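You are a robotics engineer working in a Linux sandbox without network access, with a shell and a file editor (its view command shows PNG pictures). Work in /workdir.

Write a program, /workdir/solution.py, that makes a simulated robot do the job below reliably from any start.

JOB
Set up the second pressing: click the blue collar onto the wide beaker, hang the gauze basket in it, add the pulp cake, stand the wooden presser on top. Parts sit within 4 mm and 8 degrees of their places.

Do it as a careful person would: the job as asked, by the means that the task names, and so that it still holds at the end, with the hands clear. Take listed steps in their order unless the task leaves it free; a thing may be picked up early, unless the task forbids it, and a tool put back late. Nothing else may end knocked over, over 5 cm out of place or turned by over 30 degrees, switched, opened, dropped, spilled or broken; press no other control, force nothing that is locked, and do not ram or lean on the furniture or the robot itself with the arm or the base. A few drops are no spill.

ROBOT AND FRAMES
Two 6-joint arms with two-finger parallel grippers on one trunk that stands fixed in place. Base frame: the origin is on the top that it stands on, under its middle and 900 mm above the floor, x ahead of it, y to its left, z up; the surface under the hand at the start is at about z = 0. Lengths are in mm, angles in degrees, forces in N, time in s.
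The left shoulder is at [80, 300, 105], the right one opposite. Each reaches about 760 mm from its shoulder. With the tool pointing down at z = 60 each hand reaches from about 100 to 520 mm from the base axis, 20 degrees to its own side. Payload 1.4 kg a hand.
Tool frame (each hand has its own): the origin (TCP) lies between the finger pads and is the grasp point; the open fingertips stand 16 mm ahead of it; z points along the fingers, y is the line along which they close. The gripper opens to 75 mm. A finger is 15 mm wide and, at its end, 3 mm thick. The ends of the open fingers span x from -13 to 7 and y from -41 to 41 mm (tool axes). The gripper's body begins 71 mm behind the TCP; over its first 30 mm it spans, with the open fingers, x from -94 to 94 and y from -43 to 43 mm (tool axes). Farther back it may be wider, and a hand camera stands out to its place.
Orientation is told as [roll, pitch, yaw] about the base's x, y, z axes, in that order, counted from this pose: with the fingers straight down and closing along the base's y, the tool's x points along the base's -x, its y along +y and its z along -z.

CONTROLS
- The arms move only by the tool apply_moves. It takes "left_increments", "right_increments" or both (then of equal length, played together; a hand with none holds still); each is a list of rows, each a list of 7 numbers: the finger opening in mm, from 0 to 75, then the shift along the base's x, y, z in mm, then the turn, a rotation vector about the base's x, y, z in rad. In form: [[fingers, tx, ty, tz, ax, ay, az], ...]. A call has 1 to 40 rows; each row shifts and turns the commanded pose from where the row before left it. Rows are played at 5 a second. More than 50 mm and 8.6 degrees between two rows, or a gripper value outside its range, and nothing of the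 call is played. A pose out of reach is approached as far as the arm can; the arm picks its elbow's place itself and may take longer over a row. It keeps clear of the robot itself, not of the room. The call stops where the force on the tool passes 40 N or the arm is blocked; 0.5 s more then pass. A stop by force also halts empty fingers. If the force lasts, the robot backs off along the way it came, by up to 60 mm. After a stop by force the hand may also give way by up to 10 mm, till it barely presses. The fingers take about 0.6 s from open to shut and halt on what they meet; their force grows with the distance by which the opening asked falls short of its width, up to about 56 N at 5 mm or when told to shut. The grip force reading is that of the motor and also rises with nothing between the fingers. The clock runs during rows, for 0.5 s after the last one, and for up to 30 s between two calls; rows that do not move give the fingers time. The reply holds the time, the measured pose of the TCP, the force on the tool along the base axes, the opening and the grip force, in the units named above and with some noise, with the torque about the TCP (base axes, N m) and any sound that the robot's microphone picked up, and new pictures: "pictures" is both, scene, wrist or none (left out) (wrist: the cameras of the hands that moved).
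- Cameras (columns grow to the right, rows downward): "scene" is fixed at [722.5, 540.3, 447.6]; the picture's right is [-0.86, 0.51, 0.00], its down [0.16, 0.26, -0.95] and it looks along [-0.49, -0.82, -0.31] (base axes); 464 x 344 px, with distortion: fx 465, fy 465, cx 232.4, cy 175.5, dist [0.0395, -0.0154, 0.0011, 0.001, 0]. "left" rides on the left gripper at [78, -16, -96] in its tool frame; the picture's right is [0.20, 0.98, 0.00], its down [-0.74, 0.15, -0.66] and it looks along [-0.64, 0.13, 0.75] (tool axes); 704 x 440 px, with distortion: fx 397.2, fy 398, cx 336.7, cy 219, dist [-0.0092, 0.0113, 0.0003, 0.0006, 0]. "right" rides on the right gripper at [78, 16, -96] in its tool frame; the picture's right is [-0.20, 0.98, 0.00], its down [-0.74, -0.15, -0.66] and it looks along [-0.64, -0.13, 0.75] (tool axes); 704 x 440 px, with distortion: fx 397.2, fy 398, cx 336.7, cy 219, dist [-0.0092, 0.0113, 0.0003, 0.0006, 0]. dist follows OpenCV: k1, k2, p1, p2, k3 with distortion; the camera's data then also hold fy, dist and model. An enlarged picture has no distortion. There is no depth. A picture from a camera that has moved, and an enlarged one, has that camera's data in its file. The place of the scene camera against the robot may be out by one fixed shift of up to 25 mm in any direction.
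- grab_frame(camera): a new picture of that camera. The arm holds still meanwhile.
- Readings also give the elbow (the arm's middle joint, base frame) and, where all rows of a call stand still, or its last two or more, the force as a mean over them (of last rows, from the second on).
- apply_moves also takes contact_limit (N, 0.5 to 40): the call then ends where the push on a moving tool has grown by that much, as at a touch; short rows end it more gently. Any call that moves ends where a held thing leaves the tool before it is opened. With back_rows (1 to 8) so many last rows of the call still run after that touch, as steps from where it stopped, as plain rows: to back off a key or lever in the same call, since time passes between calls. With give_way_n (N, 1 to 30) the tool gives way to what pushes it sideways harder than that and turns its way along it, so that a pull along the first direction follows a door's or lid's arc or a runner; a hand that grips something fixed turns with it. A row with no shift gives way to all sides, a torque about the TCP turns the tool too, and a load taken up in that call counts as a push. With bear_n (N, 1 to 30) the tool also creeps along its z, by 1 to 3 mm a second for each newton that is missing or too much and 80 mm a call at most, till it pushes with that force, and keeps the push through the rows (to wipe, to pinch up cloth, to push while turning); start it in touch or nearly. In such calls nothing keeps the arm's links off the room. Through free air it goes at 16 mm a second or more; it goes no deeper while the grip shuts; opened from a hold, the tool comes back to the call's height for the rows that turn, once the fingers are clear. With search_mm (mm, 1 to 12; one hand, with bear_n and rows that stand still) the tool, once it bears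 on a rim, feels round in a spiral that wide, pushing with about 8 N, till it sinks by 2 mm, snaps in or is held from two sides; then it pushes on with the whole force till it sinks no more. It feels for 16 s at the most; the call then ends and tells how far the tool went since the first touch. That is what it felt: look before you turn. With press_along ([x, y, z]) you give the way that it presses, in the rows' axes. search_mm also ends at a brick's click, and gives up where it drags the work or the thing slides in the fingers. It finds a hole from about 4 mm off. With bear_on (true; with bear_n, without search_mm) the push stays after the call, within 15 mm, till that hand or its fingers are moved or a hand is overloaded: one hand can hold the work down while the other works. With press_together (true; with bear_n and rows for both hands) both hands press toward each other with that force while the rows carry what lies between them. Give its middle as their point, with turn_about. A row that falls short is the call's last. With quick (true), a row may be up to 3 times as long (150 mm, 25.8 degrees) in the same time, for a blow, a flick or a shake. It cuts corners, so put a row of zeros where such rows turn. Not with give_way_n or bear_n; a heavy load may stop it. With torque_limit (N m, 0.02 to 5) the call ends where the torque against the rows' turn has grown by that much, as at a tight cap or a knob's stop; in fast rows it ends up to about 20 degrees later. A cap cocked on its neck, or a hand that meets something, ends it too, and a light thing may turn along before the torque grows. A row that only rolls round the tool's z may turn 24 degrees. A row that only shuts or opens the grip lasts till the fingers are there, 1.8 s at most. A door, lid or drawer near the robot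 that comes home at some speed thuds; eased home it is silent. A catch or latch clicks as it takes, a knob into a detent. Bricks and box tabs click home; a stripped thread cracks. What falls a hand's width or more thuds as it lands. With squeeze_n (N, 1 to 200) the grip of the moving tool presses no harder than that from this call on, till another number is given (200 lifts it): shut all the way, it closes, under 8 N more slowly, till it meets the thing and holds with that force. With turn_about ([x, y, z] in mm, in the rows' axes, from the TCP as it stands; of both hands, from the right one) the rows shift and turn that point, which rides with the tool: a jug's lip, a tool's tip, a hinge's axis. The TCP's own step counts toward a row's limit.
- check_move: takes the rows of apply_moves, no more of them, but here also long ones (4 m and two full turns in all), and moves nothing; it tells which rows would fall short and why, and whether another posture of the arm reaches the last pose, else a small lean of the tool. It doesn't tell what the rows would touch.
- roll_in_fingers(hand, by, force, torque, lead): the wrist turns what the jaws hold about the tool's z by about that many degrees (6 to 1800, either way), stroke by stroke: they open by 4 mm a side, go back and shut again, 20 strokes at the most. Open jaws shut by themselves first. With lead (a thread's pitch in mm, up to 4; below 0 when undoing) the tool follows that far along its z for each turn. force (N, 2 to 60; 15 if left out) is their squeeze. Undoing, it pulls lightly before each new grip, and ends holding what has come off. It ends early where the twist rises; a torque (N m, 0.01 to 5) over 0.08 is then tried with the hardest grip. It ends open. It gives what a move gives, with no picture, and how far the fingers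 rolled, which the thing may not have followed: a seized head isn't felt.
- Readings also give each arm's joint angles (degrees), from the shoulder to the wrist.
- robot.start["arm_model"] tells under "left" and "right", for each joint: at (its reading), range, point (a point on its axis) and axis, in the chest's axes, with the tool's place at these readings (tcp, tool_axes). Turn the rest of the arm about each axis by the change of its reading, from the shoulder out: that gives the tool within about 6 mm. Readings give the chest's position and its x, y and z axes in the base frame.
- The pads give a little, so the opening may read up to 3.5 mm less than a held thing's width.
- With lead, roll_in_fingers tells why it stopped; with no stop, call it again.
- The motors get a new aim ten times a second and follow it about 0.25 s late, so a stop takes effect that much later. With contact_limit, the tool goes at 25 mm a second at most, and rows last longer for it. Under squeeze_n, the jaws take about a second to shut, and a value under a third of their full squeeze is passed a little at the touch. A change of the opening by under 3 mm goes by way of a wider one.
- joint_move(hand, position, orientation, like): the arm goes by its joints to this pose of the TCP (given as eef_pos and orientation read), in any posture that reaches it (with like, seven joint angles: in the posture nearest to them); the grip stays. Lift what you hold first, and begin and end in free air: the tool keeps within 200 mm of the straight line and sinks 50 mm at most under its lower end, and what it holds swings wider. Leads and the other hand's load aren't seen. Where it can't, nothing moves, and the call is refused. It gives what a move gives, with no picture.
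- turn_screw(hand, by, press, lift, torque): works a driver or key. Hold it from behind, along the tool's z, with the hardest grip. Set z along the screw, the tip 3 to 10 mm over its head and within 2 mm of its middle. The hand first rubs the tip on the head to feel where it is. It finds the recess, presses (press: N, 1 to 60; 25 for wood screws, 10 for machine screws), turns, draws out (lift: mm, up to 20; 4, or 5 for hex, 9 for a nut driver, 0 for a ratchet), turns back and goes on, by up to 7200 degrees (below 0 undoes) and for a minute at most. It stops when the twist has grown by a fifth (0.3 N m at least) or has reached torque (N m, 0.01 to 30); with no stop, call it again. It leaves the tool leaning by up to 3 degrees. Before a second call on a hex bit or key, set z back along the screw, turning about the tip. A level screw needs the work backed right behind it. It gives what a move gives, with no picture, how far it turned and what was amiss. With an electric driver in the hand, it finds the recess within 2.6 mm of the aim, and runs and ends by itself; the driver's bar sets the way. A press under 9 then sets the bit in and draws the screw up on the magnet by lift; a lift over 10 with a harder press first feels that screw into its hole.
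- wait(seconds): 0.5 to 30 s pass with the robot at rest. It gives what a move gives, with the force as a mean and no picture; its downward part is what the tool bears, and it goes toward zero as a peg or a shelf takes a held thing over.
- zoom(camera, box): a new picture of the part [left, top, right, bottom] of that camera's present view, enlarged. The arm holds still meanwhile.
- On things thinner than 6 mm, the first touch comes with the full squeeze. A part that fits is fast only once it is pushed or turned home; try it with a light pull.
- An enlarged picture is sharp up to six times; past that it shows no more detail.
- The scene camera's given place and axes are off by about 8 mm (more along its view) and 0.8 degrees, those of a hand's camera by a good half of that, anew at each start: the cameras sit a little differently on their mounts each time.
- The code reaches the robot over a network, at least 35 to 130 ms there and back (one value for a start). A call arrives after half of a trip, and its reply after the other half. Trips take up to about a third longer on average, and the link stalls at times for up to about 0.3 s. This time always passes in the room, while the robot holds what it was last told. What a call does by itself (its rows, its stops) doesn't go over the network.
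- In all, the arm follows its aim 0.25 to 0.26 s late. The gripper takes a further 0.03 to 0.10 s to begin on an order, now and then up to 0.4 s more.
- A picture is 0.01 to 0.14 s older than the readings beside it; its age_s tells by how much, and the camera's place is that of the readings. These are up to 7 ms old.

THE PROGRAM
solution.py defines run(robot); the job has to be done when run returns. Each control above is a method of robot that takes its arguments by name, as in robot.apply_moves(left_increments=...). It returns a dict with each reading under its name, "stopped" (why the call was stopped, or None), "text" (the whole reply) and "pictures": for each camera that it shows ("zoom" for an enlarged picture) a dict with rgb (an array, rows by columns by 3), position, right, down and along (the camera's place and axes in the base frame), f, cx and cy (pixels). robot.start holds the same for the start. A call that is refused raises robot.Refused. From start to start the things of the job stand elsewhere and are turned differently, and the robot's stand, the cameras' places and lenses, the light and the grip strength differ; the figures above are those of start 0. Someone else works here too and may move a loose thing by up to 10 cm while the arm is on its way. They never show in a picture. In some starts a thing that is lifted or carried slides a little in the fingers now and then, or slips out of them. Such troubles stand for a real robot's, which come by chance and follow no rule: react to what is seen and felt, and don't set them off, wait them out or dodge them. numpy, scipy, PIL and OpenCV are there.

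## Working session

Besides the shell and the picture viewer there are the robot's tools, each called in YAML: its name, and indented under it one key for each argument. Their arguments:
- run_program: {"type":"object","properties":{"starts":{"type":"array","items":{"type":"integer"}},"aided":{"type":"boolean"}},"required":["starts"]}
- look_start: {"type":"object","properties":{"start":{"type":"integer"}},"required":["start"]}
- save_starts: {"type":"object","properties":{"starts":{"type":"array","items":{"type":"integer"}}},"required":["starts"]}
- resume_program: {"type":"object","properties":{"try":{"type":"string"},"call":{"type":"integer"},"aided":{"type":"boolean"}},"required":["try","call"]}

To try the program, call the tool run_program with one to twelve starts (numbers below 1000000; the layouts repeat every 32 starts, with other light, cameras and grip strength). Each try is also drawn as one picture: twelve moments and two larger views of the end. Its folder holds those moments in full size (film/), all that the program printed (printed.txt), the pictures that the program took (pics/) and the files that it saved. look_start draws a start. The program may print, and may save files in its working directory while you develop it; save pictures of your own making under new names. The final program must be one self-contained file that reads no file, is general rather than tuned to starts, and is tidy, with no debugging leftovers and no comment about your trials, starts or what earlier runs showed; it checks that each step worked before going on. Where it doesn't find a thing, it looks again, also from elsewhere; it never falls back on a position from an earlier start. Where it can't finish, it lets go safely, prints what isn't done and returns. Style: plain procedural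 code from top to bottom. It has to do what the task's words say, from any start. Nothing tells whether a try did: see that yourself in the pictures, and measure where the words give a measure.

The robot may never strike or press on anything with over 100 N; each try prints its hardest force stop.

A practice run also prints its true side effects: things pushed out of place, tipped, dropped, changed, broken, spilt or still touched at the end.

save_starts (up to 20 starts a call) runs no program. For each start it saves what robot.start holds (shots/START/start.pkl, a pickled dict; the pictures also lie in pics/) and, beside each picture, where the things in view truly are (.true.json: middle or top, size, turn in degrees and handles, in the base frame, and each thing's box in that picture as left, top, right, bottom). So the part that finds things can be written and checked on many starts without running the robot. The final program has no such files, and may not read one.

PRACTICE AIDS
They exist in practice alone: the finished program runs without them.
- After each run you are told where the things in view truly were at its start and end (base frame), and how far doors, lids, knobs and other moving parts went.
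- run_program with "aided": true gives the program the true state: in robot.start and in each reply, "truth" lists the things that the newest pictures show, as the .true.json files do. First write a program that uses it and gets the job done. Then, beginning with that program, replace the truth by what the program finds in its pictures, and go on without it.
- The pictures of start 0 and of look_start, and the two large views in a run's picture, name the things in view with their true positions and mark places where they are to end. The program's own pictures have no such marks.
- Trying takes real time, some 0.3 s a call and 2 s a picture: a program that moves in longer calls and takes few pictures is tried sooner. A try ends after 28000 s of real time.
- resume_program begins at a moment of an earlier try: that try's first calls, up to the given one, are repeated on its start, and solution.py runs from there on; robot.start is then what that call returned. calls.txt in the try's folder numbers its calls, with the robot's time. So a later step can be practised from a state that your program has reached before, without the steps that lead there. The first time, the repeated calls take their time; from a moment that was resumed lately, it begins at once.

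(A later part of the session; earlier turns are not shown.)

```bash
cd /workdir && cat src/30_vision.py src/40_world.py
```

```text
# ---------------------------------------------------------------- pictures

def nominal_mount(hand):
    if hand == "right":
        return MOUNT_POSITION, MOUNT_AXES
    mirror = np.diag([1.0, -1.0, 1.0])
    return mirror @ MOUNT_POSITION, mirror @ MOUNT_AXES @ np.diag([-1.0, 1.0, 1.0])


def project(view, points, camera=None):
    """Pixels of points; those behind the camera or far outside its view land off the picture."""
    position, axes = camera or view["camera"]
    local = (points - position) @ axes
    depth = np.maximum(local[..., 2], 1.0)
    x, y = np.clip(local[..., 0] / depth, -3, 3), np.clip(local[..., 1] / depth, -3, 3)
    fx, fy, cx, cy, k1, k2, p1, p2 = view["lens"]
    r2 = x * x + y * y
    k = 1 + k1 * r2 + k2 * r2 * r2
    return np.stack([cx + fx * (x * k + 2 * p1 * x * y + p2 * (r2 + 2 * x * x)),
                     cy + fy * (y * k + 2 * p2 * x * y + p1 * (r2 + 2 * y * y))], -1)


def sample(image, pixels):
    """The image's values at these pixels, zero outside it."""
    pixels = np.asarray(pixels, np.float32)
    grid = pixels if pixels.ndim == 3 else pixels.reshape(1, -1, 2)
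    return cv2.remap(image, grid, None, cv2.INTER_LINEAR).reshape(pixels.shape[:-1])


def features(rgb):
    """Brightness and the three colours that matter, with the colour cast taken out."""
    image = rgb.astype(np.float32) + 1
    grey = image[::4, ::4].reshape(-1, 3)
    grey = grey[(np.ptp(grey, axis=1) < 0.35 * grey.max(1)) & (grey[:, 1] > 20) & (grey.max(1) < 240)]
    if len(grey) > 100:
        cast = np.median(grey / grey[:, 1:2], axis=0)
        image = np.minimum(image / cast, 256 / cast.max())  # overexposed white stays white
    red, green, blue = cv2.split(image.astype(np.float32))
    level = (red + green + blue) / 3
    light, blueness = np.sqrt(level + 10) / 5, (blue - (red + green) / 2) / (0.25 * level + 55)
    disc = cv2.getStructuringElement(cv2.MORPH_ELLIPSE, (7, 7))
    pulp = cv2.morphologyEx(light, cv2.MORPH_OPEN, disc)
    return dict(light=light, blue=blueness, steel=light - 1.5 * np.maximum(blueness - 0.3, 0),
                pulp=pulp, grain=cv2.morphologyEx(light, cv2.MORPH_CLOSE, disc) - pulp,
                wood=np.clip(2 * np.minimum(1.3 * (red - green), 1.3 * (green - blue)), -10, red - blue + 10)
                / (0.45 * level + 40),
                red=(red - green - np.abs(green - blue)) / (0.5 * level + 60))


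def paint(mask, pixels, value=0.0):
    hull = cv2.convexHull(np.round(pixels.reshape(-1, 2) * 4).astype(np.int32))
    cv2.fillConvexPoly(mask, hull, value, shift=2)


def aim_view(view, tool, mount):
    """Sets where the picture was taken from, and marks the pixels that the fingers leave free."""
    view["tool"], view["camera"] = tool, compose(tool, mount)
    free = np.ones(view["light"].shape, np.float32)
    for side in (1, -1):
        for piece in FINGER_PIECES:
            paint(free, project(view, (piece + [0, view["opening"] / 2, 0]) * [1, side, 1], mount))
    view["free"] = cv2.erode(free, np.ones((7, 7)), borderValue=0)
    return view


def hide(view, name, pose, see_inside=False):
    """A copy of the view in which this part's pixels are no longer free."""
    part, free = PARTS[name], np.ones_like(view["free"])
    rings = [project(view, place_points(pose, circle(r, z))) for r, z in part["profile"]]
    for lower, upper in zip(rings, rings[1:]):
        paint(free, np.vstack([lower, upper]))
    if see_inside or name == "collar":
        paint(free, project(view, place_points(pose, circle(*part["mouth"]))), 1.0)
    if "handle" in part:
        inner, outer, top, _ = part["handle"]
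        box = np.array([[x, y, z] for x in (inner - 18, outer) for y in (-11, 11) for z in (top - 10, top + 1)])
        paint(free, project(view, place_points(pose, box)))
    return dict(view, free=view["free"] * cv2.erode(free, np.ones((7, 7))))


def trace_edges(image, pixels, normals, kinds, reach):
    """For each pixel, the offset along its normal to the best edge within reach, and that edge's strength."""
    steps = np.arange(-np.ceil(reach) - 4, np.ceil(reach) + 4.1, 0.5)
    along = pixels[:, None] + normals[:, None] * steps[None, :, None]
    across = normals[:, None, ::-1] * [1, -1]
    along = np.clip(along, 1, np.array(image.shape[::-1]) - 2.0)
    profiles = sum(sample(image, along + k * across) for k in (-1, 0, 1)) / 3
    slope = 5.5 * gaussian_filter1d(profiles, 1.8, axis=1, order=1)
    ridge = -22 * gaussian_filter1d(profiles, 2.2, axis=1, order=2)
    kinds = kinds[:, None]
    answer = np.select([kinds == "outline", kinds == "hole", kinds == "ridge"], [-slope, slope, ridge], np.abs(slope))
    peaks = (answer >= np.roll(answer, 1, 1)) & (answer >= np.roll(answer, -1, 1)) & (np.abs(steps) <= reach)
    merit = peaks * answer / (np.abs(answer) + 0.25) * np.exp(-0.5 * (steps / reach) ** 2)
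    best = np.clip(merit.argmax(1), 1, len(steps) - 2)
    rows = np.arange(len(pixels))
    before, at, after = answer[rows, best - 1], answer[rows, best], answer[rows, best + 1]
    fine = np.clip(0.25 * (after - before) / np.maximum(2 * at - before - after, 1e-6), -0.25, 0.25)
    return steps[best] + fine, np.where(merit.max(1) > 0, at, 0.0)


def calibrate_mount(hand, views):
    """Where the camera truly sits on the hand, from the outline of the fingers in several pictures."""
    position, axes = nominal_mount(hand)
    models = []
    for view in views:
        points, tangents = [], []
        for side in (1, -1):
            corners = (FINGER_OUTLINE + [0, view["opening"] / 2, 0]) * [1, side, 1]
            for k, count in enumerate((8, 10, 1, 2, 5, 10) if view["opening"] > 45 else (8, 10)):
                points += [corners[k] + (i + 0.5) / count * (corners[k + 1] - corners[k]) for i in range(count)]
                tangents += [unit(corners[k + 1] - corners[k])] * count
        models.append((view, np.array(points), np.array(tangents)))

    shifts = np.mgrid[-14:15, -14:15, -14:15].reshape(3, -1).T
    score = 0
    for view, points, _ in models:
        light = cv2.GaussianBlur(view["light"], (0, 0), 0.8)
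        edges = np.minimum(np.hypot(cv2.Sobel(light, -1, 1, 0), cv2.Sobel(light, -1, 0, 1)), 0.6)
        edges = cv2.GaussianBlur(edges, (0, 0), 1.5)
        for point in points[points[:, 2] > -20]:
            score = score + sample(edges, project(view, point - shifts, (position, axes)))

    def mount(x):
        return position + x[:3], rotation(x[3:] / 100) @ axes

    x = np.r_[shifts[np.argmax(score)], 0.0, 0.0, 0.0]
    for reach in (6, 4, 3, 2, 2):
        normal_matrix, gradient = np.diag([0, 0, 0, 9.0, 9.0, 9.0]), -9 * np.r_[0, 0, 0, x[3:]]
        for view, points, tangents in models:
            pixels = project(view, points, mount(x))
            normals = unit(project(view, points + 0.1 * tangents, mount(x)) - pixels)[:, ::-1] * [1, -1]
            offset, strength = trace_edges(view["light"], pixels, normals, np.array(["step"] * len(points)), reach)
            slopes = np.stack([((project(view, points, mount(x + d)) - pixels) * normals).sum(1) / 0.01
                               for d in 0.01 * np.eye(6)], 1)
            weight = np.minimum(strength / 0.15, 1) / (1 + (4 * offset / reach) ** 2)
            normal_matrix += slopes.T @ (weight[:, None] * slopes)
            gradient += slopes.T @ (weight * offset)
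        x = x + np.linalg.solve(normal_matrix + 0.01 * np.eye(6), gradient)
    return mount(x)


# ---------------------------------------------------------------- finding parts

def visible_rings(view, name, pose):
    """Points of the part's rings that make an edge in this view: place, outward direction and kind."""
    part = PARTS[name]
    eye = pose[1].T @ (view["camera"][0] - pose[0])
    corners = np.array(part["profile"], float)
    solid = np.vstack([np.linspace(a, b, 2 + int(abs(b[1] - a[1]) / 3)) for a, b in zip(corners, corners[1:])])
    holes = np.array([ring[:2] for ring in part["rings"] if ring[2] == "hole"])
    points, kinds = [], []
    for radius, height, kind in part["rings"]:
        ring = circle(radius, height, int(30 + 1.3 * radius))
        others = holes if kind == "hole" else solid[solid[:, 1] > height + 1] if kind == "step" else solid
        share = (others[:, 1] - eye[2]) / (height - eye[2])
        beyond = np.linalg.norm(eye[:2] + share[:, None, None] * (ring - eye)[:, :2], axis=2) - others[:, :1]
        if kind != "ridge":
            ring = ring[(beyond.max(0) < 0.05) if kind == "hole" else (beyond.min(0) > -0.05)]
        points.append(ring)
        kinds += [kind] * len(ring)
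    points = np.vstack(points)
    return points, unit(points * [1, 1, 0]), np.array(kinds)


def fit_part(view, name, pose, doubt, reach=7.0):
    """Draws the part's rings onto the picture's edges.

    The given pose is the first guess, good to doubt = (mm of height, degrees of tilt).
    Returns the pose, the share of its edges that are in view, and the share of those that were found.
    """
    part = PARTS[name]
    pivot = part["search"][0] * UP
    prior = np.diag(1 / np.array([30, 30, doubt[0], np.radians(doubt[1]), np.radians(doubt[1])]) ** 2)

    def posed(x):
        axes = rotation([x[3], x[4], 0]) @ pose[1]
        return pose[0] + x[:3] + (pose[1] - axes) @ pivot, axes

    x = np.zeros(5)
    for width in np.r_[np.geomspace(reach, 2, 5), 2]:
        points, outward, kinds = visible_rings(view, name, posed(x))
        pixels = project(view, place_points(posed(x), points))
        free = sample(view["free"], pixels) > 0.9
        if free.sum() < 12:
            return dict(name=name, pose=pose, seen=0.0, support=0.0)
        points, outward, kinds, pixels = points[free], outward[free], kinds[free], pixels[free]
        tangents = project(view, place_points(posed(x), points + 0.1 * np.cross(UP, outward))) - pixels
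        normals = unit(tangents)[:, ::-1] * [1, -1]
        normals *= np.sign(((project(view, place_points(posed(x), points + 0.1 * outward)) - pixels)
                            * normals).sum(1) + 1e-9)[:, None]
        offset, strength = trace_edges(view[part["feature"]], pixels, normals, kinds, width)
        slopes = np.stack([((project(view, place_points(posed(x + d), points)) - pixels) * normals).sum(1) / d.sum()
                           for d in np.diag([0.01, 0.01, 0.01, 1e-4, 1e-4])], 1)
        rough = 0.5 + (name == "cake") * 250 / np.linalg.norm(view["camera"][0] - pose[0])
        step = np.zeros(5)
        for _ in range(4):
            miss = offset - slopes @ step
            weight = np.minimum(strength / 0.15, 1) / (1 + (miss / max(width / 3, rough)) ** 2) ** 2 / (2 * rough) ** 2
            information = slopes.T @ (weight[:, None] * slopes)
            step = np.linalg.solve(information + prior, slopes.T @ (weight * offset) - prior @ x)
        x = x + step
    found = (np.abs(offset - slopes @ step) < 0.4 + rough) * np.clip(strength / 0.12, 0, 1)
    return dict(name=name, pose=posed(x), seen=free.mean(), support=found.mean(), information=information)


def spot_circles(view, name, around, span, height_doubt, count):
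    """Places near `around` where the picture shows the part's circles, the clearest first.

    Each comes twice: at the expected height, and at the height that the circles' size suggests.
    """
    height, radii = PARTS[name]["search"]
    step = max(np.clip((view["camera"][0][2] - around[2] - height) / 250, 0.7, 1.5), radii[0] / 45)
    ticks = np.arange(-span - radii[0], span + radii[0], step)
    grid = np.stack([*np.meshgrid(ticks, ticks), np.zeros((len(ticks),) * 2)], -1)
    pixels = project(view, around + grid + height * UP)
    flat = cv2.GaussianBlur(sample(view[PARTS[name]["feature"]], pixels), (0, 0), 0.8)
    gx, gy = cv2.Sobel(flat, -1, 1, 0), cv2.Sobel(flat, -1, 0, 1)
    damping = cv2.erode(sample(view["free"], pixels), np.ones((3, 3))) / (gx * gx + gy * gy + 0.15)
    cosine, sine = (gx * gx - gy * gy) * damping, 2 * gx * gy * damping
    half = int(1.1 * radii[0] / step) + 4
    ky, kx = np.mgrid[-half:half + 1, -half:half + 1] * step
    twice = 2 * np.arctan2(ky, kx)
    scores = []
    scales = 1 + np.linspace(-1, 1, 5) * min(0.08, height_doubt / 80)
    for scale in scales:
        band = sum(np.exp(-0.5 * ((np.hypot(kx, ky) - scale * r) / (1.2 * step)) ** 2) for r in radii)
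        band /= band.sum()
        scores.append(sum(cv2.filter2D(image, -1, (band * wave).astype(np.float32), borderType=cv2.BORDER_CONSTANT)
                          for image, wave in ((cosine, np.cos(twice)), (sine, np.sin(twice)))))
    score = np.max(scores, 0) * (np.linalg.norm(grid, axis=2) < span)
    peaks = np.argwhere((score == maximum_filter(score, int(12 / step))) & (score > 0.1))
    places = []
    for row, column in sorted(peaks, key=lambda peak: -score[tuple(peak)])[:count]:
        scale = scales[np.argmax([s[row, column] for s in scores])]
        eye = view["camera"][0]
        places.append([eye + (around + grid[row, column] + height * UP - eye) / k - height * UP for k in {1.0, scale}])
    return places


def surface(view, feature, pose, radii, height):
    """The feature's values where level circles on a part are in view."""
    pixels = project(view, place_points(pose, np.vstack([circle(r, height, 36) for r in radii])))
    values = sample(view[feature], pixels)[sample(view["free"], pixels) > 0.9]
    return values if len(values) > 5 else np.zeros(1)


def find_handle(view, name, pose):
    """The pose turned so that its x points along the part's handle; None if the handle doesn't show."""
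    inner, outer, height, colour = PARTS[name]["handle"]
    angles = np.arange(0, 360, 2.0)
    along, across = direction(angles)[:, None], direction(angles + 90)[:, None]
    spine = along * np.linspace(inner + 4, outer - 8, 12)[:, None] + height * UP
    shares = []
    for offsets in ((-6, 0, 6), (-24, 24)):
        pixels = project(view, place_points(pose, np.concatenate([spine + k * across for k in offsets], 1)))
        free = sample(view["free"], pixels) > 0.9
        shares.append(((sample(view[colour], pixels) > 0.5) & free).sum(1) / np.maximum(free.sum(1), 12))
    score = gaussian_filter1d(shares[0] - shares[1], 1, mode="wrap")
    return (pose[0], pose[1] @ about_z(angles[score.argmax()])) if score.max() > 0.55 else None


def looks_right(view, name, pose):
    """Whether the inside of a fitted outline has the part's colour."""
    if name == "collar":
        return np.mean(surface(view, "blue", pose, (46, 52, 58), 15) > 0.45) > 0.7
    if name == "presser":
        return np.mean(surface(view, "wood", pose, (10, 20, 27), 15) > 0.25) > 0.7
    if name == "cake":
        light, grain, blue = (surface(view, key, pose, (4, 11, 18), 26) for key in ("light", "grain", "blue"))
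        return np.median(light) > (1.6 if pose[0][2] > 30 else 2.1) and grain.mean() < 0.1 and np.median(np.abs(blue)) < 0.22
    return True


def detect(view, name, around, span, doubt=(8.0, 3.0), count=4):
    """All good sightings of a standing part with its foot near `around`, the best first."""
    sightings = []
    for places in spot_circles(view, name, around, span, doubt[0], count) + [[around]]:
        fit = max((fit_part(view, name, (place, np.eye(3)), doubt) for place in places), key=lambda fit: fit["support"])
        if fit["seen"] < 0.3 or fit["support"] < 0.5 or not looks_right(view, name, fit["pose"]):
            continue
        turned = find_handle(view, name, fit["pose"]) if "handle" in PARTS[name] else None
        fit.update(pose=turned or fit["pose"], handle=turned is not None)
        fit["score"] = fit["support"] * min(1.0, 0.3 + fit["seen"]) + 0.2 * fit["handle"]
        sightings.append(fit)
    return sorted(sightings, key=lambda fit: -fit["score"])


# ---------------------------------------------------------------- keeping track of the counter

def take_view(arm):
    """A new picture from this hand, with the fingers marked in it."""
    picture = play(arm, [np.zeros(6)], pictures="wrist")["pictures"][arm.hand]
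    view = dict(features(picture["rgb"]), arm=arm, q=arm.q, opening=arm.opening,
                lens=(picture["f"], picture["fy"], picture["cx"], picture["cy"], *picture["dist"][:4]))
    arm.lens = view["lens"]
    return aim_view(view, tool_pose(arm), arm.mount)


def level(pose, height=None):
    """The pose stood upright, at the given height or its own."""
    return np.r_[pose[0][:2], pose[0][2] if height is None else height], about_z(heading(pose[1][:, 0]))


def record(cell, view, fit):
    """Keeps a sighting of a part that stands on the counter."""
    rough = {"cake": 5.0, "presser": 2.5}.get(fit["name"], 1.0)
    spread = (np.linalg.inv(fit["information"] + np.diag([1e-4, 1e-4, 1e-4, 10, 10]))
              + np.diag(np.square(rough * np.array([1, 1, 1, 0.015, 0.015]))))
    height, local = PARTS[fit["name"]]["search"][0], compose(invert(view["tool"]), fit["pose"])
    cell.sightings.append(dict(
        arm=view["arm"], q=view["q"], stand=(fit["name"], cell.moves[fit["name"]]), foot=fit["pose"][0], height=height,
        local=np.c_[place_points(local, height * UP), local[1][:, 2]], weight=np.linalg.cholesky(np.linalg.inv(spread)).T))


def calibrate(cell):
    """Finds the arms' errors under which all sightings agree with parts that stand level on the counter."""
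    stands = sorted({sighting["stand"] for sighting in cell.sightings})
    groups = []
    for arm in cell.arms:
        own = [sighting for sighting in cell.sightings if sighting["arm"] is arm]
        groups.append({key: np.array([sighting[key] for sighting in own]) for key in ("q", "height", "local", "weight")})
        groups[-1]["index"] = [stands.index(sighting["stand"]) for sighting in own]

    def misfit(x):
        misses = [x[:24]]
        for arm, scaled, group in zip(cell.arms, x[:24].reshape(2, 12), groups):
            set_errors(arm, ERROR_MEAN + ERROR_SPREAD * scaled)
            if group["index"]:
                position, axes = tool_pose(arm, group["q"])
                middle, axis = np.moveaxis(axes @ group["local"], 2, 0)
                expected = np.c_[x[24:].reshape(-1, 2)[group["index"]], group["height"]]
                miss = np.c_[position + middle - expected, np.cross(UP, axis)[:, :2]]
                misses.append((group["weight"] @ miss[..., None]).ravel())
        return np.concatenate(misses)

    feet = {sighting["stand"]: sighting["foot"] for sighting in cell.sightings}
    x = np.concatenate([(arm.errors - ERROR_MEAN) / ERROR_SPREAD for arm in cell.arms]
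                       + [feet[stand][:2] for stand in stands])
    for loss in ("linear", "soft_l1"):
        x = least_squares(misfit, x, loss=loss, f_scale=1.5, max_nfev=40).x
    misfit(x)
    for (name, moves), place in zip(stands, x[24:].reshape(-1, 2)):
        if moves == cell.moves[name]:
            cell.poses[name] = np.r_[place, 0.0], cell.poses[name][1]


def radius_of(name):
    return max(radius for radius, _ in PARTS[name]["profile"])


def height_of(name):
    return PARTS[name]["profile"][-1][1]


def set_pose(cell, name, pose):
    """Notes where a part is; whatever is stacked with it goes along."""
    cell.poses[name] = pose
    for other in cell.stack * (name in cell.stack):
        cell.poses[other] = np.r_[pose[0][:2], cell.poses[other][0][2]], cell.poses[other][1]
    cell.lost.discard(name)


def convincing(cell, fit, height, leeway):
    """Whether a sighting is clear, at the expected height, and near the other parts but not where one stands."""
    name, foot, least = fit["name"], fit["pose"][0], 0.7
    others = {other: pose[0] for other, pose in cell.poses.items() if other != name and other not in cell.lost}
    if height < 20:
        if any(apart(place, foot) < radius_of(name) + radius_of(other) - 25 for other, place in others.items()):
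            return False
        if others and name in (*STEPS, "beaker") and apart(np.mean([*others.values()], 0), foot) > WORK_RADIUS:
            return False
        if name == "cake" and any(apart(pose[0], foot) < 25 for _, pose in cell.clutter):  # the bottom of a tumbler
            return False
        if name == "basket":  # steel bowls look much the same, and its handle may point at one
            least, leeway = (0.95, leeway) if fit["handle"] else (0.85, 12)
    return fit["score"] > least and abs(foot[2] - height) < leeway


def past_stack(cell, view, name):
    """The view without the stack, which may stand in front of a part on the counter."""
    for other in cell.stack:
        if name not in cell.stack and other not in cell.lost:
            view = hide(view, other, cell.poses[other])
    return view


def sightings_in(cell, name, views, height, leeway):
    """All clear sightings of a part in these pictures, each with its view."""
    found = []
    for view in views:
        aim_view(view, tool_pose(view["arm"], view["q"]), view["arm"].mount)
        fits = detect(past_stack(cell, view, name), name, np.r_[view["camera"][0][:2], height], 380, count=5)
        found += [(view, fit) for fit in fits if convincing(cell, fit, height, leeway)]
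    return found


def search(cell, name, views):
    """Looks for a part all over these pictures, and takes the place that most of them agree on."""
    height = cell.poses[name][0][2] if name in cell.stack[1:] else 0
    leeway = {"beaker": 14, "cake": 25, "basket": 30}.get(name, 45)
    found = sightings_in(cell, name, views, height, leeway)
    groups = [[(view, fit) for view, fit in found if apart(fit["pose"][0], centre["pose"][0]) < 1.5 * leeway]
              for _, centre in found]
    if not groups:
        return
    best = max(groups, key=lambda group: sum(fit["score"] - 0.4 - abs(fit["pose"][0][2] - height) / leeway / 3
                                             for _, fit in group))
    clearest = max((fit for _, fit in best), key=lambda fit: fit["score"] + fit["handle"])
    set_pose(cell, name, level(clearest["pose"], height))
    cell.moves[name] += 1
    if height == 0:
        for view, fit in best:
            record(cell, view, fit)
        calibrate(cell)


def find_clutter(cell, views):
    """Notes everything that may be one of the tall things on the counter."""
    cell.clutter = []
    for name in CLUTTER:
        for view, fit in sightings_in(cell, name, views, 0, 20):
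            if name == "pot" and not fit["handle"]:
                continue
            rim = project(view, place_points(fit["pose"], circle(*PARTS[name]["rings"][0][:2])))
            if any(sample(hide(view, *part)["free"], rim).mean() < 0.4 * fit["seen"] for part in cell.poses.items()):
                continue  # it is the rim of a known part
            top = place_points(fit["pose"], height_of(name) * UP)
            ray = top - view["camera"][0]
            cell.clutter.append((name, level((top + ray * (height_of(name) - top[2]) / ray[2], fit["pose"][1]), 0)))


def views_from(arm, postures):
    views = []
    arm.grip = 0
    for q in postures:
        travel(arm, q)
        views.append(take_view(arm))
    travel(arm, PARKED)
    return views


def search_for_lost(cell, views):
    """Searches for the parts, the most distinct ones first: each one found helps to tell the next from its likes."""
    for name in ("collar", "presser", "basket", "beaker"):
        if name in cell.lost:
            search(cell, name, views)
    find_clutter(cell, views)
    if "cake" in cell.lost:
        search(cell, "cake", views)


def survey(cell):
    """Finds the cameras' true places, the parts, and the arms' errors."""
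    views = []
    for arm in cell.arms:
        glide(arm, (tool_pose(arm)[0] + [-30, 0, 90], rotation([0, -0.26, 0]) @ TOOL_DOWN), 20)
        travel(arm, FIRST_LOOK)
        own = [take_view(arm)] + views_from(arm, SURVEY)
        arm.mount = calibrate_mount(arm.hand, own)
        views += own
    search_for_lost(cell, views)
    for arm in sorted(cell.arms, key=lambda arm: arm.hand != "right"):
        if cell.lost:
            views += views_from(arm, WIDER_SURVEY)
            search_for_lost(cell, views)
```

```bash
cd /workdir && cat src/50_plan.py; cat dbg.py mk.sh sm.sh pw.py
```

```text
# ---------------------------------------------------------------- planning

def finger_points(opening, spacing=14):
    """Points on the fingers, in the tool frame."""
    heights, backs, thicknesses = np.array([(-53, -75, 24), (-35, -48, 16), (-14, -29, 6.7), (16.5, -5, 2.5)]).T
    return np.array([[x, side * (opening / 2 + y), z] for side in (1, -1) for z in np.arange(16.5, -54, -spacing)
                     for x in np.linspace(7.5, np.interp(z, heights, backs), 3)
                     for y in (0, np.interp(z, heights, thicknesses))])


def body_points():
    """Points on the gripper's body, its camera and the fingers' carriages, in the tool frame."""
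    return np.array([[x, y, -71] for x in np.linspace(-94, 94, 9) for y in (-43, -15, 15, 43)]
                    + [[94, y, -110] for y in (-43, 0, 43)]
                    + [[x, y, -53] for x in (-94, -65) for y in np.linspace(-60, 60, 7)])


def part_points(name):
    """Points round the part's body, and along its handle."""
    body = np.vstack([circle(radius, height, 6 + int(radius / 4)) for radius, height in PARTS[name]["profile"]])
    if "handle" not in PARTS[name]:
        return body, body[:1]
    inner, outer, top, _ = PARTS[name]["handle"]
    return body, np.array([[x, y, top - 10] for x in np.linspace(inner, outer, 5) for y in (-10, 10)])


def carried_points(arm):
    """Points on the hand and on its load, in the tool frame."""
    points = [finger_points(arm.opening if arm.load else arm.grip), body_points()]
    if arm.load:
        points.append(place_points(arm.load[1], np.vstack(part_points(arm.load[0]))))
    return np.vstack(points)


def safe_height(cell):
    return max([CLEAR] + [pose[0][2] + height_of(name) + 15 for name, pose in cell.poses.items()])


def obstacles(cell, arm, poses, beside=None):
    """Upright cylinders (x, y, radius, top) round the robot and the things; of those at `beside`, only the handles."""
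    cylinders = [[-20, 0, 40, 900]]
    for other in cell.arms:
        cylinders.append([*other.points[0][:2], 50, 150])
        if other is not arm:
            cylinders.append([*tool_pose(other, PARKED)[0][:2] - [60, 0], 90, 900])
    for name, pose in [*poses.items(), *cell.clutter]:
        if beside is None or apart(pose[0], beside) > 30:
            cylinders.append([*pose[0][:2], radius_of(name), pose[0][2] + height_of(name)])
        if "handle" in PARTS[name]:
            inner, outer, top, _ = PARTS[name]["handle"]
            spine = np.linspace([inner, 0, top], [outer - 8, 0, top], int((outer - inner) / 12))
            cylinders += [[x, y, 12, z + 1] for x, y, z in place_points(pose, spine)]
    return np.array(cylinders)


def spread_points(poses, points):
    return poses[0][..., None, :] + points @ np.swapaxes(poses[1], -1, -2)


def clearance(points, cylinders):
    """The least distance from each set of points to the cylinders."""
    return np.min([np.maximum(np.hypot(points[..., 0] - x, points[..., 1] - y) - radius, points[..., 2] - top).min(-1)
                   for x, y, radius, top in cylinders], 0)


def crowding(gap, wanted=25):
    return np.maximum(0, 1 - gap / wanted) ** 2 * 20 + 100 * (gap < 3)


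def overreach(points):
    """How far each set of points on the gripper's body goes toward things whose places aren't known."""
    return np.maximum(0, points[..., 0].max(-1) - FAR_SIDE) / 3 + np.maximum(0, LOW_DISHES - points[..., 2].min(-1)) / 3


def grasp_pose(name, foot, yaw, pitch, side):
    """The tool's pose on a part with its foot at `foot`: heading `yaw`, fingers leaning ahead by `pitch`."""
    radius, height = STEPS[name]["pinch"]
    axes = about_z(yaw) @ rotation([0, -np.radians(pitch), 0]) @ TOOL_DOWN
    return foot + side * radius * axes[:, 1] + height * UP - STEPS[name]["depth"] * axes[:, 2], axes


def hover_height(name):
    """How far over its grasp the hand has a last look at a part."""
    return height_of(name) - STEPS[name]["pinch"][1] - STEPS[name]["depth"] + 32


def strain(arm, q):
    """How near these postures come to the joints' limits, the arm's own base and the mast."""
    margin = np.minimum(q - arm.low, arm.high - q).min(-1)
    return np.maximum(0, 6 - margin) + 2 * np.maximum(0, q[..., 2] - 128) + 2 * np.maximum(0, q[..., 0] - 74)


def end_costs(arm, name, foot, lift, pitch, side):
    """For each heading: the grasp pose at this foot, the postures above it and just under it, and their cost."""
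    poses = tuple(map(np.array, zip(*(grasp_pose(name, foot, yaw, pitch, side) for yaw in YAWS))))
    low, low_miss = solve(arm, raised(poses, -5))
    high, high_miss = solve(arm, raised(poses, lift), low)
    outward = poses[0] - arm.points[0]
    askew = (YAWS - heading(outward) + 180) % 360 - 180
    cost = (20 * (low_miss + high_miss) + np.maximum(strain(arm, low), strain(arm, high)) + (askew / 45) ** 2
            + np.maximum(0, np.hypot(outward[:, 0], outward[:, 1]) - 280) / 40)
    return poses, np.stack([high, low], 1), cost


def best_in_reach(options):
    """The cheapest option whose ways are all clear of the robot itself, with the fingers as they are now."""
    options, clear = sorted(options, key=lambda option: option.cost), {}

    def is_clear(arm, way):
        if way.tobytes() not in clear:
            clear[way.tobytes()] = len(clear) < 60 and can_reach(arm, way)
        return clear[way.tobytes()]

    return next((option for option in options if all(is_clear(option.arm, way) for way in option.ways)), options[0])


def plan_transfer(cell, name, held=None):
    """The hand, the grasp and the heading at the far end that reach best and keep the most room.

    With `held`, the plan by which the part was picked up, only the far end is chosen anew.
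    """
    step, start = STEPS[name], held.start if held else cell.poses[name]
    base = cell.poses[step["onto"]][0]
    lowest = step["seat"] + 22 * (name == "cake")
    others = {other: pose for other, pose in cell.poses.items() if other != name}
    waiting = np.array([[*pose[0][:2], 30, 200] for other, pose in others.items() if other not in cell.stack]
                       + [[0, 0, 0, 0]])
    fingers, body = finger_points(step["opening"]), body_points()
    turns = (np.arange(len(YAWS)) - np.arange(len(YAWS))[:, None]) % len(YAWS)
    handles = spread_points((base + lowest * UP, np.array([about_z(turn + 180) @ start[1] for turn in YAWS])),
                            part_points(name)[1])
    grasps = [(held.arm, held.side, held.pitch)] if held else [
        (arm, side, pitch) for arm in cell.arms for side in (1, -1)[:1 + (step["pinch"][0] > 0)] for pitch in PITCHES]
    options = []
    for arm, side, pitch in grasps:
        at_start, at_end = obstacles(cell, arm, cell.poses, start[0]), obstacles(cell, arm, others, base)
        picks, pick_ways, pick_cost = end_costs(arm, name, start[0], hover_height(name), pitch, side)
        puts, put_ways, put_cost = end_costs(arm, name, base + lowest * UP, step["entry"] - lowest + 20, pitch, side)
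        pick_cost += crowding(clearance(spread_points(picks, np.vstack([fingers, body])), at_start))
        pick_cost += overreach(spread_points(picks, body))
        put_cost += crowding(clearance(spread_points(puts, body), at_end))
        put_cost += crowding(clearance(spread_points(puts, fingers), at_end), 12)
        handle_cost = crowding(clearance(handles, at_end)) + crowding(clearance(handles, waiting), 90) / 2
        if held:
            pick_cost = np.where(YAWS == held.pick_yaw, 0, np.inf)
        cost = pick_cost[:, None] + put_cost + handle_cost[turns] * ("handle" in PARTS[name])
        for first, last in zip(*np.unravel_index(np.argsort(cost, None)[:24], cost.shape)):
            options.append(SimpleNamespace(
                cost=cost[first, last] + ((pitch - step["pitch"]) / 8) ** 2, arm=arm, name=name, start=start, base=base,
                side=side, pitch=pitch, pick_yaw=YAWS[first], put_yaw=YAWS[last],
                ways=[put_ways[last]] if held else [pick_ways[first], put_ways[last]]))
    return best_in_reach(options)


def plan_nudge(cell):
    """The hand and its axes with which the shut fingers best reach the top of the cake in the basket."""
    options = []
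    for arm in cell.arms:
        poses, ways, costs = end_costs(arm, "cake", cell.poses["cake"][0] + 15 * UP, 45, 15, 1)
        costs += crowding(clearance(spread_points(poses, body_points()), obstacles(cell, arm, cell.poses)))
        options += [SimpleNamespace(cost=cost, arm=arm, axes=axes, ways=[way])
                    for cost, axes, way in zip(costs, poses[1], ways)]
    return best_in_reach(options)


def free_pixels(arm):
    """Which pixels of the hand's camera the fingers and their load leave free."""
    view = dict(light=np.empty((440, 704)), lens=arm.lens, opening=arm.grip if arm.load is None else arm.opening)
    aim_view(view, (np.zeros(3), np.eye(3)), arm.mount)
    return hide(view, *arm.load) if arm.load else view


def viewpoint(cell, arm, name, near, earlier, steep):
    """The posture closest to `near` that is above everything and shows the whole of the part.

    It keeps away from earlier ones, and shows more of the surroundings the more there are of those.
    """
    scatter = np.array([14, 14, 16, 14, 10, 22])
    q = np.clip(near + np.random.default_rng(len(earlier)).normal(size=(6000, 6)) * scatter, arm.low, arm.high)
    tools = tool_pose(arm, q)
    view, pose, (height, radii) = free_pixels(arm), cell.poses[name], PARTS[name]["search"]
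    margins = (0, 12) if steep else (0, 12 + 40 * len(earlier))
    ring = np.vstack([place_points(pose, circle(radii[0] + margin, height, 18)) for margin in margins])
    if "handle" in PARTS[name] and name not in cell.stack and not steep:
        ring = np.vstack([ring, place_points(pose, part_points(name)[1])])
    shown = sample(view["free"], project(view, (ring - tools[0][:, None]) @ tools[1]))
    eyes = spread_points(tools, arm.mount[0][None])
    if pose[0][2] < 20 and name not in cell.stack:
        crossings = ring + (eyes - ring) * (85 - ring[:, 2:]) / (eyes - ring)[..., 2:]  # at the height of the stack's top
        shown *= np.minimum(*(apart(p, cell.poses["beaker"][0]) for p in (crossings, (crossings + ring) / 2))) > 60
    rays = place_points(pose, height * UP) - eyes[:, 0]
    distance = np.linalg.norm(rays, axis=1)
    cost = np.square((q - near) / scatter).sum(1) / 4 + 14 * (1 - shown.mean(1)) + distance / 60 + strain(arm, q) / 3
    cost += steep * np.degrees(np.arccos(-rays[:, 2] / distance)) / 3
    for posture in earlier:
        cost += 6 * np.exp(-np.square((q - posture) / scatter).sum(1) / 4)
    points = spread_points(tools, carried_points(arm))
    cost += 2 * np.maximum(0, safe_height(cell) - points[..., 2].min(1)) + overreach(points)
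    best = np.argsort(cost)[:150]
    best = best[np.argsort(cost[best] + crowding(clearance(points[best], obstacles(cell, arm, cell.poses))))]
    return next((posture for posture in q[best[:12]] if can_reach(arm, [posture])), q[best[0]])




# ======== development hooks
import pickle,time,functools,os
np.set_printoptions(precision=1,suppress=True,linewidth=220)
DBG=SimpleNamespace(truth={},views=[],n=0,cell=None,t0=time.time(),depth=0,calls=0)
NAMES={'collar':'blue collar','beaker':'wide steel beaker','basket':'gauze basket','cake':'pulp cake','presser':'wooden presser','tumbler':'steel tumbler','pot':'steel pot'}
def truepose(t,n):
    o={'collar':32.5,'basket':35.5}.get(n,0);c=np.array(t['centre'],float)-o*direction(np.array(t['yaw'],float));c[2]=t['foot_top_z'][0];return c
def tru(n):
    t=DBG.truth.get(NAMES[n]);return None if t is None else truepose(t,n)
def rel(n):
    a,b=tru(n),tru(STEPS[n]['onto'])
    return None if a is None or b is None else a-b-STEPS[n]['seat']*UP
def say(*a): print('  '*DBG.depth+' '.join(str(round(float(x),2)) if isinstance(x,(float,np.floating)) else str(x) for x in a))
_note=note
def note(arm,reply):
    _note(arm,reply);DBG.calls+=1
    for t in reply.get('truth') or []: DBG.truth[t['name']]=t
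    DBG.last=reply
    if arm.load and NAMES[arm.load[0]] in [t['name'] for t in reply.get('truth') or []]:
        t=DBG.truth[NAMES[arm.load[0]]];T=tool_pose(arm)
        say('      H',DBG.calls-2,'rel',rel(arm.load[0]),'t',reply.get('time_s'),'z',round(T[0][2]),'inhand',T[1].T@(np.array(t['centre'])-T[0]),'tilt',t.get('tilt'),'open',arm.opening)
    if getattr(DBG,'watch',None) and reply.get('truth'): say('      W',DBG.calls-2,'tip',place_points(tool_pose(arm),np.array([4,0,16.5]))-tru('basket'),'rel',rel(DBG.watch),'basket',tru('basket'),'F',reply[arm.hand+'_force'])
    if reply.get('stopped'): say('STOPPED',DBG.calls-2,reply['stopped'],reply[arm.hand+'_force'])
    for l in reply.get('text','').splitlines():
        if not l.startswith(('left','right','time_s','chest','truth','stopped')) and reply is not arm.robot.start and 'picture' not in l and len(l)<300 and l.strip(): say('TEXT',l)
    return reply
_take=take_view
def take_view(arm):
    v=_take(arm);v['rgb']=DBG.last['pictures'][arm.hand]['rgb'];v['id']=len(DBG.views)+DBG.first;v['fits']=[];v['load']=arm.load;v['truth']=dict(DBG.truth);v['offsets']=arm.offsets
    DBG.views.append(dict({k:v[k] for k in('id','q','opening','lens','tool','camera','load','truth','offsets','arm','fits')},png=cv2.imencode('.png',v['rgb'])[1],free=cv2.imencode('.png',(v['free']>.5).astype(np.uint8))[1]))
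    if v['id']>9: say('view',v['id'],'call',DBG.calls-2,'tcp',tool_pose(arm)[0],'open',arm.opening,'F',DBG.last[arm.hand+'_force'],DBG.last[arm.hand+'_gripper_force'],*[f"{n} {tru(n)} t{DBG.truth[NAMES[n]].get('tilt','')}" for n in NAMES if tru(n) is not None and n==DBG.part])
    return v
_fit=fit_part
def fit_part(view,name,pose,*a,**k):
    f=_fit(view,name,pose,*a,**k)
    if 'fits' in view and (f['support']>.6 or not DBG.indetect):
        view['fits'].append((f,view['camera']))
        if view['id']>9 and not DBG.insearch and (not DBG.indetect or abs(f['pose'][0][2]-pose[0][2])<15):
            say('  fit',name,'seen',f['seen'],'sup',f['support'],f['pose'][0],'tilt',np.degrees(f['pose'][1][:2,2]),'moved',f['pose'][0]-pose[0],'err',None if tru(name) is None else f['pose'][0]-tru(name))
    return f
DBG.indetect=DBG.insearch=False
def flag(fn,key):
    def w(*a,**k):
        setattr(DBG,key,True)
        try: return fn(*a,**k)
        finally: setattr(DBG,key,False)
    return w
detect=flag(detect,'indetect');sightings_in=flag(sightings_in,'insearch')
_play=play
def play(arm,*a,**k):
    r=_play(arm,*a,**k);DBG.cmd=arm.command;return r
_follow=follow
def follow(arm,path):
    if len(path)>8 and DBG.cell is not None:
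        z=spread_points(tool_pose(arm,np.vstack([arm.q,path])),carried_points(arm))[...,2].min(1)
        if z.min()<min(z[0],z[-1],120)-8: say('DIP',z[0],z.min(),z[-1])
    _follow(arm,path);m=path[-1]-arm.q
    if np.linalg.norm(arm.command[0]-DBG.cmd[0])>4: say('REBASE',arm.command[0]-DBG.cmd[0])
    if np.abs(m).max()>1.5: say('MISS',DBG.calls-2,m,'F',DBG.last[arm.hand+'_force'])
_relax=relax
def relax(arm):
    say('relax',arm.command[0]-chain(arm,arm.q)[0][0],'F',DBG.last.get(arm.hand+'_force'));_relax(arm)
def checkpoint(cell,tag):
    r=cell.arms[0].robot
    for x in cell.arms: x.robot=None
    pickle.dump((cell,DBG.truth),open('cp_%s_%d.pkl'%(tag,DBG.calls-2),'wb'))
    for x in cell.arms: x.robot=r
def restore(robot,f):
    cell,DBG.truth=pickle.load(open(f,'rb'));DBG.calls=int(f[:-4].split('_')[-1])+2
    for x in cell.arms: x.robot=robot
    DBG.first=10;return cell
DBG.first=0;DBG.part=None
def traced(fn):
    def w(*a,**k):
        if a and hasattr(a[0],'poses'): DBG.cell=a[0]
        if fn.__name__=='do_step': DBG.part=a[1]
        if fn.__name__=='withdraw': checkpoint(a[0],DBG.part)
        if fn.__name__ not in('seat_errors','line_up','lower','swerve','withdraw'): say('>',fn.__name__,*[x for x in a if isinstance(x,str)],'t',round(time.time()-DBG.t0))
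        DBG.depth+=1
        try: r=fn(*a,**k)
        finally: DBG.depth-=1
        if fn.__name__=='survey':
            c=a[0];say('errors',*[x.errors for x in c.arms])
            for n,p in c.poses.items(): say(n,p[0],round(heading(p[1][:,0])),len([s for s in c.sightings if s['stand'][0]==n]),'err',None if tru(n) is None else p[0]-tru(n))
            say('clutter',*[f'{n} {p[0][:2]} {heading(p[1][:,0]):.0f};' for n,p in c.clutter])
        elif fn.__name__=='seat_errors': say('SEAT',a[2],r,'true',rel(a[2]),DBG.truth.get(NAMES[a[2]],{}).get('tilt'))
        elif fn.__name__=='line_up':
            pl=a[1];est=compose(tool_pose(pl.arm),pl.arm.load[1])[0]-STEPS[pl.name]['seat']*UP
            if rel(pl.name) is not None: say('LINE',pl.name,r,'err',est-pl.base-rel(pl.name),'pre',est-a[0].poses[STEPS[pl.name]['onto']][0]-rel(pl.name))
        elif fn.__name__=='lower': say('LOWER',a[0].name,r,'rel',rel(a[0].name),'est',compose(tool_pose(a[0].arm),a[0].arm.load[1])[0]-a[0].base-STEPS[a[0].name]['seat']*UP)
        elif fn.__name__=='plan_nudge': say('plan',r.arm.hand,r.cost,'z',r.axes[:,2]*57,'y',heading(r.axes[:,1]),r.ways[0][1])
        elif fn.__name__=='swerve':
            if r.any(): say('SWERVE',r)
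        elif fn.__name__=='plan_transfer': say('plan',r.arm.hand,*[f'{k} {v:.1f}' for k,v in vars(r).items() if k not in('arm','name','start','ways','base')])
        elif isinstance(r,(bool,np.bool_,str)) and r is not True: say('<',fn.__name__,r)
        return r
    return w
for _n in('survey','plan_transfer','pick','put','sight','find','in_place','seat_errors','line_up','lower','swerve','do_step','withdraw','nudge','plan_nudge'):
    if _n in globals(): globals()[_n]=traced(globals()[_n])
def show(v):
    v=dict(v,rgb=cv2.imdecode(v['png'],1),free=cv2.imdecode(v['free'],0))
    im=(255*(v['rgb'][:,:,::-1]/255)**.75*(0.75+.25*v['free'][...,None])).astype(np.uint8).copy()
    for f,cam in v['fits']:
        w=dict(v,camera=cam);pts,_,_=visible_rings(w,f['name'],f['pose']);u=project(w,place_points(f['pose'],pts))
        for x in u[::2]: cv2.circle(im,(int(x[0]*8),int(x[1]*8)),6,(0,255,0) if f['support']>.7 else (0,0,255),-1,cv2.LINE_AA,3)
    cv2.putText(im,str(v['id']),(5,25),0,.8,(0,255,255),2);return im
_run=run
def run(robot):
    try: _run(robot)
    except Exception:
        import traceback;print('CRASH',traceback.format_exc()[-1500:])
    finally:
        os.makedirs('dv',exist_ok=True)
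        for v in DBG.views: cv2.imwrite('dv/%02d.jpg'%v['id'],show(v),[1,88])
        pickle.dump([dict({k:v[k] for k in('id','q','opening','lens','tool','camera','load','truth','offsets')},hand=v['arm'].hand,mount=v['arm'].mount,fits=[f for f,_ in v['fits']],png=v['png']) for v in DBG.views],open('views.pkl','wb'))
        say('END',*[f'{n} {rel(n)} t{DBG.truth.get(NAMES[n],{}).get("tilt")};' for n in STEPS]);import resource;u=resource.getrusage(resource.RUSAGE_SELF);say('done',round(time.time()-DBG.t0),'cpu',round(u.ru_utime+u.ru_stime),'MB',u.ru_maxrss//1024);print(('\n'*2500))
#!/bin/bash
cd /workdir; if [ "$1" = final ]; then cat src/*.py > solution.py; else cat src/*.py dbg.py $1 > solution.py; fi; python3 -c "import ast;ast.parse(open('solution.py').read())"
#!/bin/bash
# sm.sh RUN : one summary per start
for d in runs/$1_start*; do echo "== ${d#runs/} $(grep -c '^ *view' $d/printed.txt)v $(grep '^done' $d/printed.txt) costs $(grep -E '^ *plan ' $d/printed.txt | awk '{printf "%s%s ",substr($2,1,1),($3=="cost"?$4:"n"$3)}')"; grep -E "^END|Trying|CRASH|Giving|Stopped while|Error|DIP" $d/printed.txt | sed 's/  */ /g; s/\[ /[/g; s/; the commanded pose is now the measured one//' | cut -c1-170; done
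import glob,re,sys,numpy as np
np.set_printoptions(precision=1,suppress=True)
def vec(s): return np.array([float(x) for x in re.findall(r'-?\d+\.?\d*',s)])
for d in sorted(sum([glob.glob('runs/%s_*'%r) for r in sys.argv[1:]],[])):
    try: L=[l for l in open(d+'/printed.txt') if l.startswith('END')]
    except: continue
    if not L or 'None' in L[0]: print(d,L);continue
    c,b,k,p=[vec(x)[:2] for x in re.findall(r'\[(.*?)\]',L[0])]
    n=np.linalg.norm
    print(d[5:],'col-bk %.1f  bas-col %.1f bas-bk %.1f | cake-bas %.1f cake-bk %.1f | pr-bas %.1f pr-cake %.1f pr-bk %.1f'%(n(c),n(b),n(b+c),n(k),n(k+b+c),n(p),n(p-k),n(p+b+c)))
```

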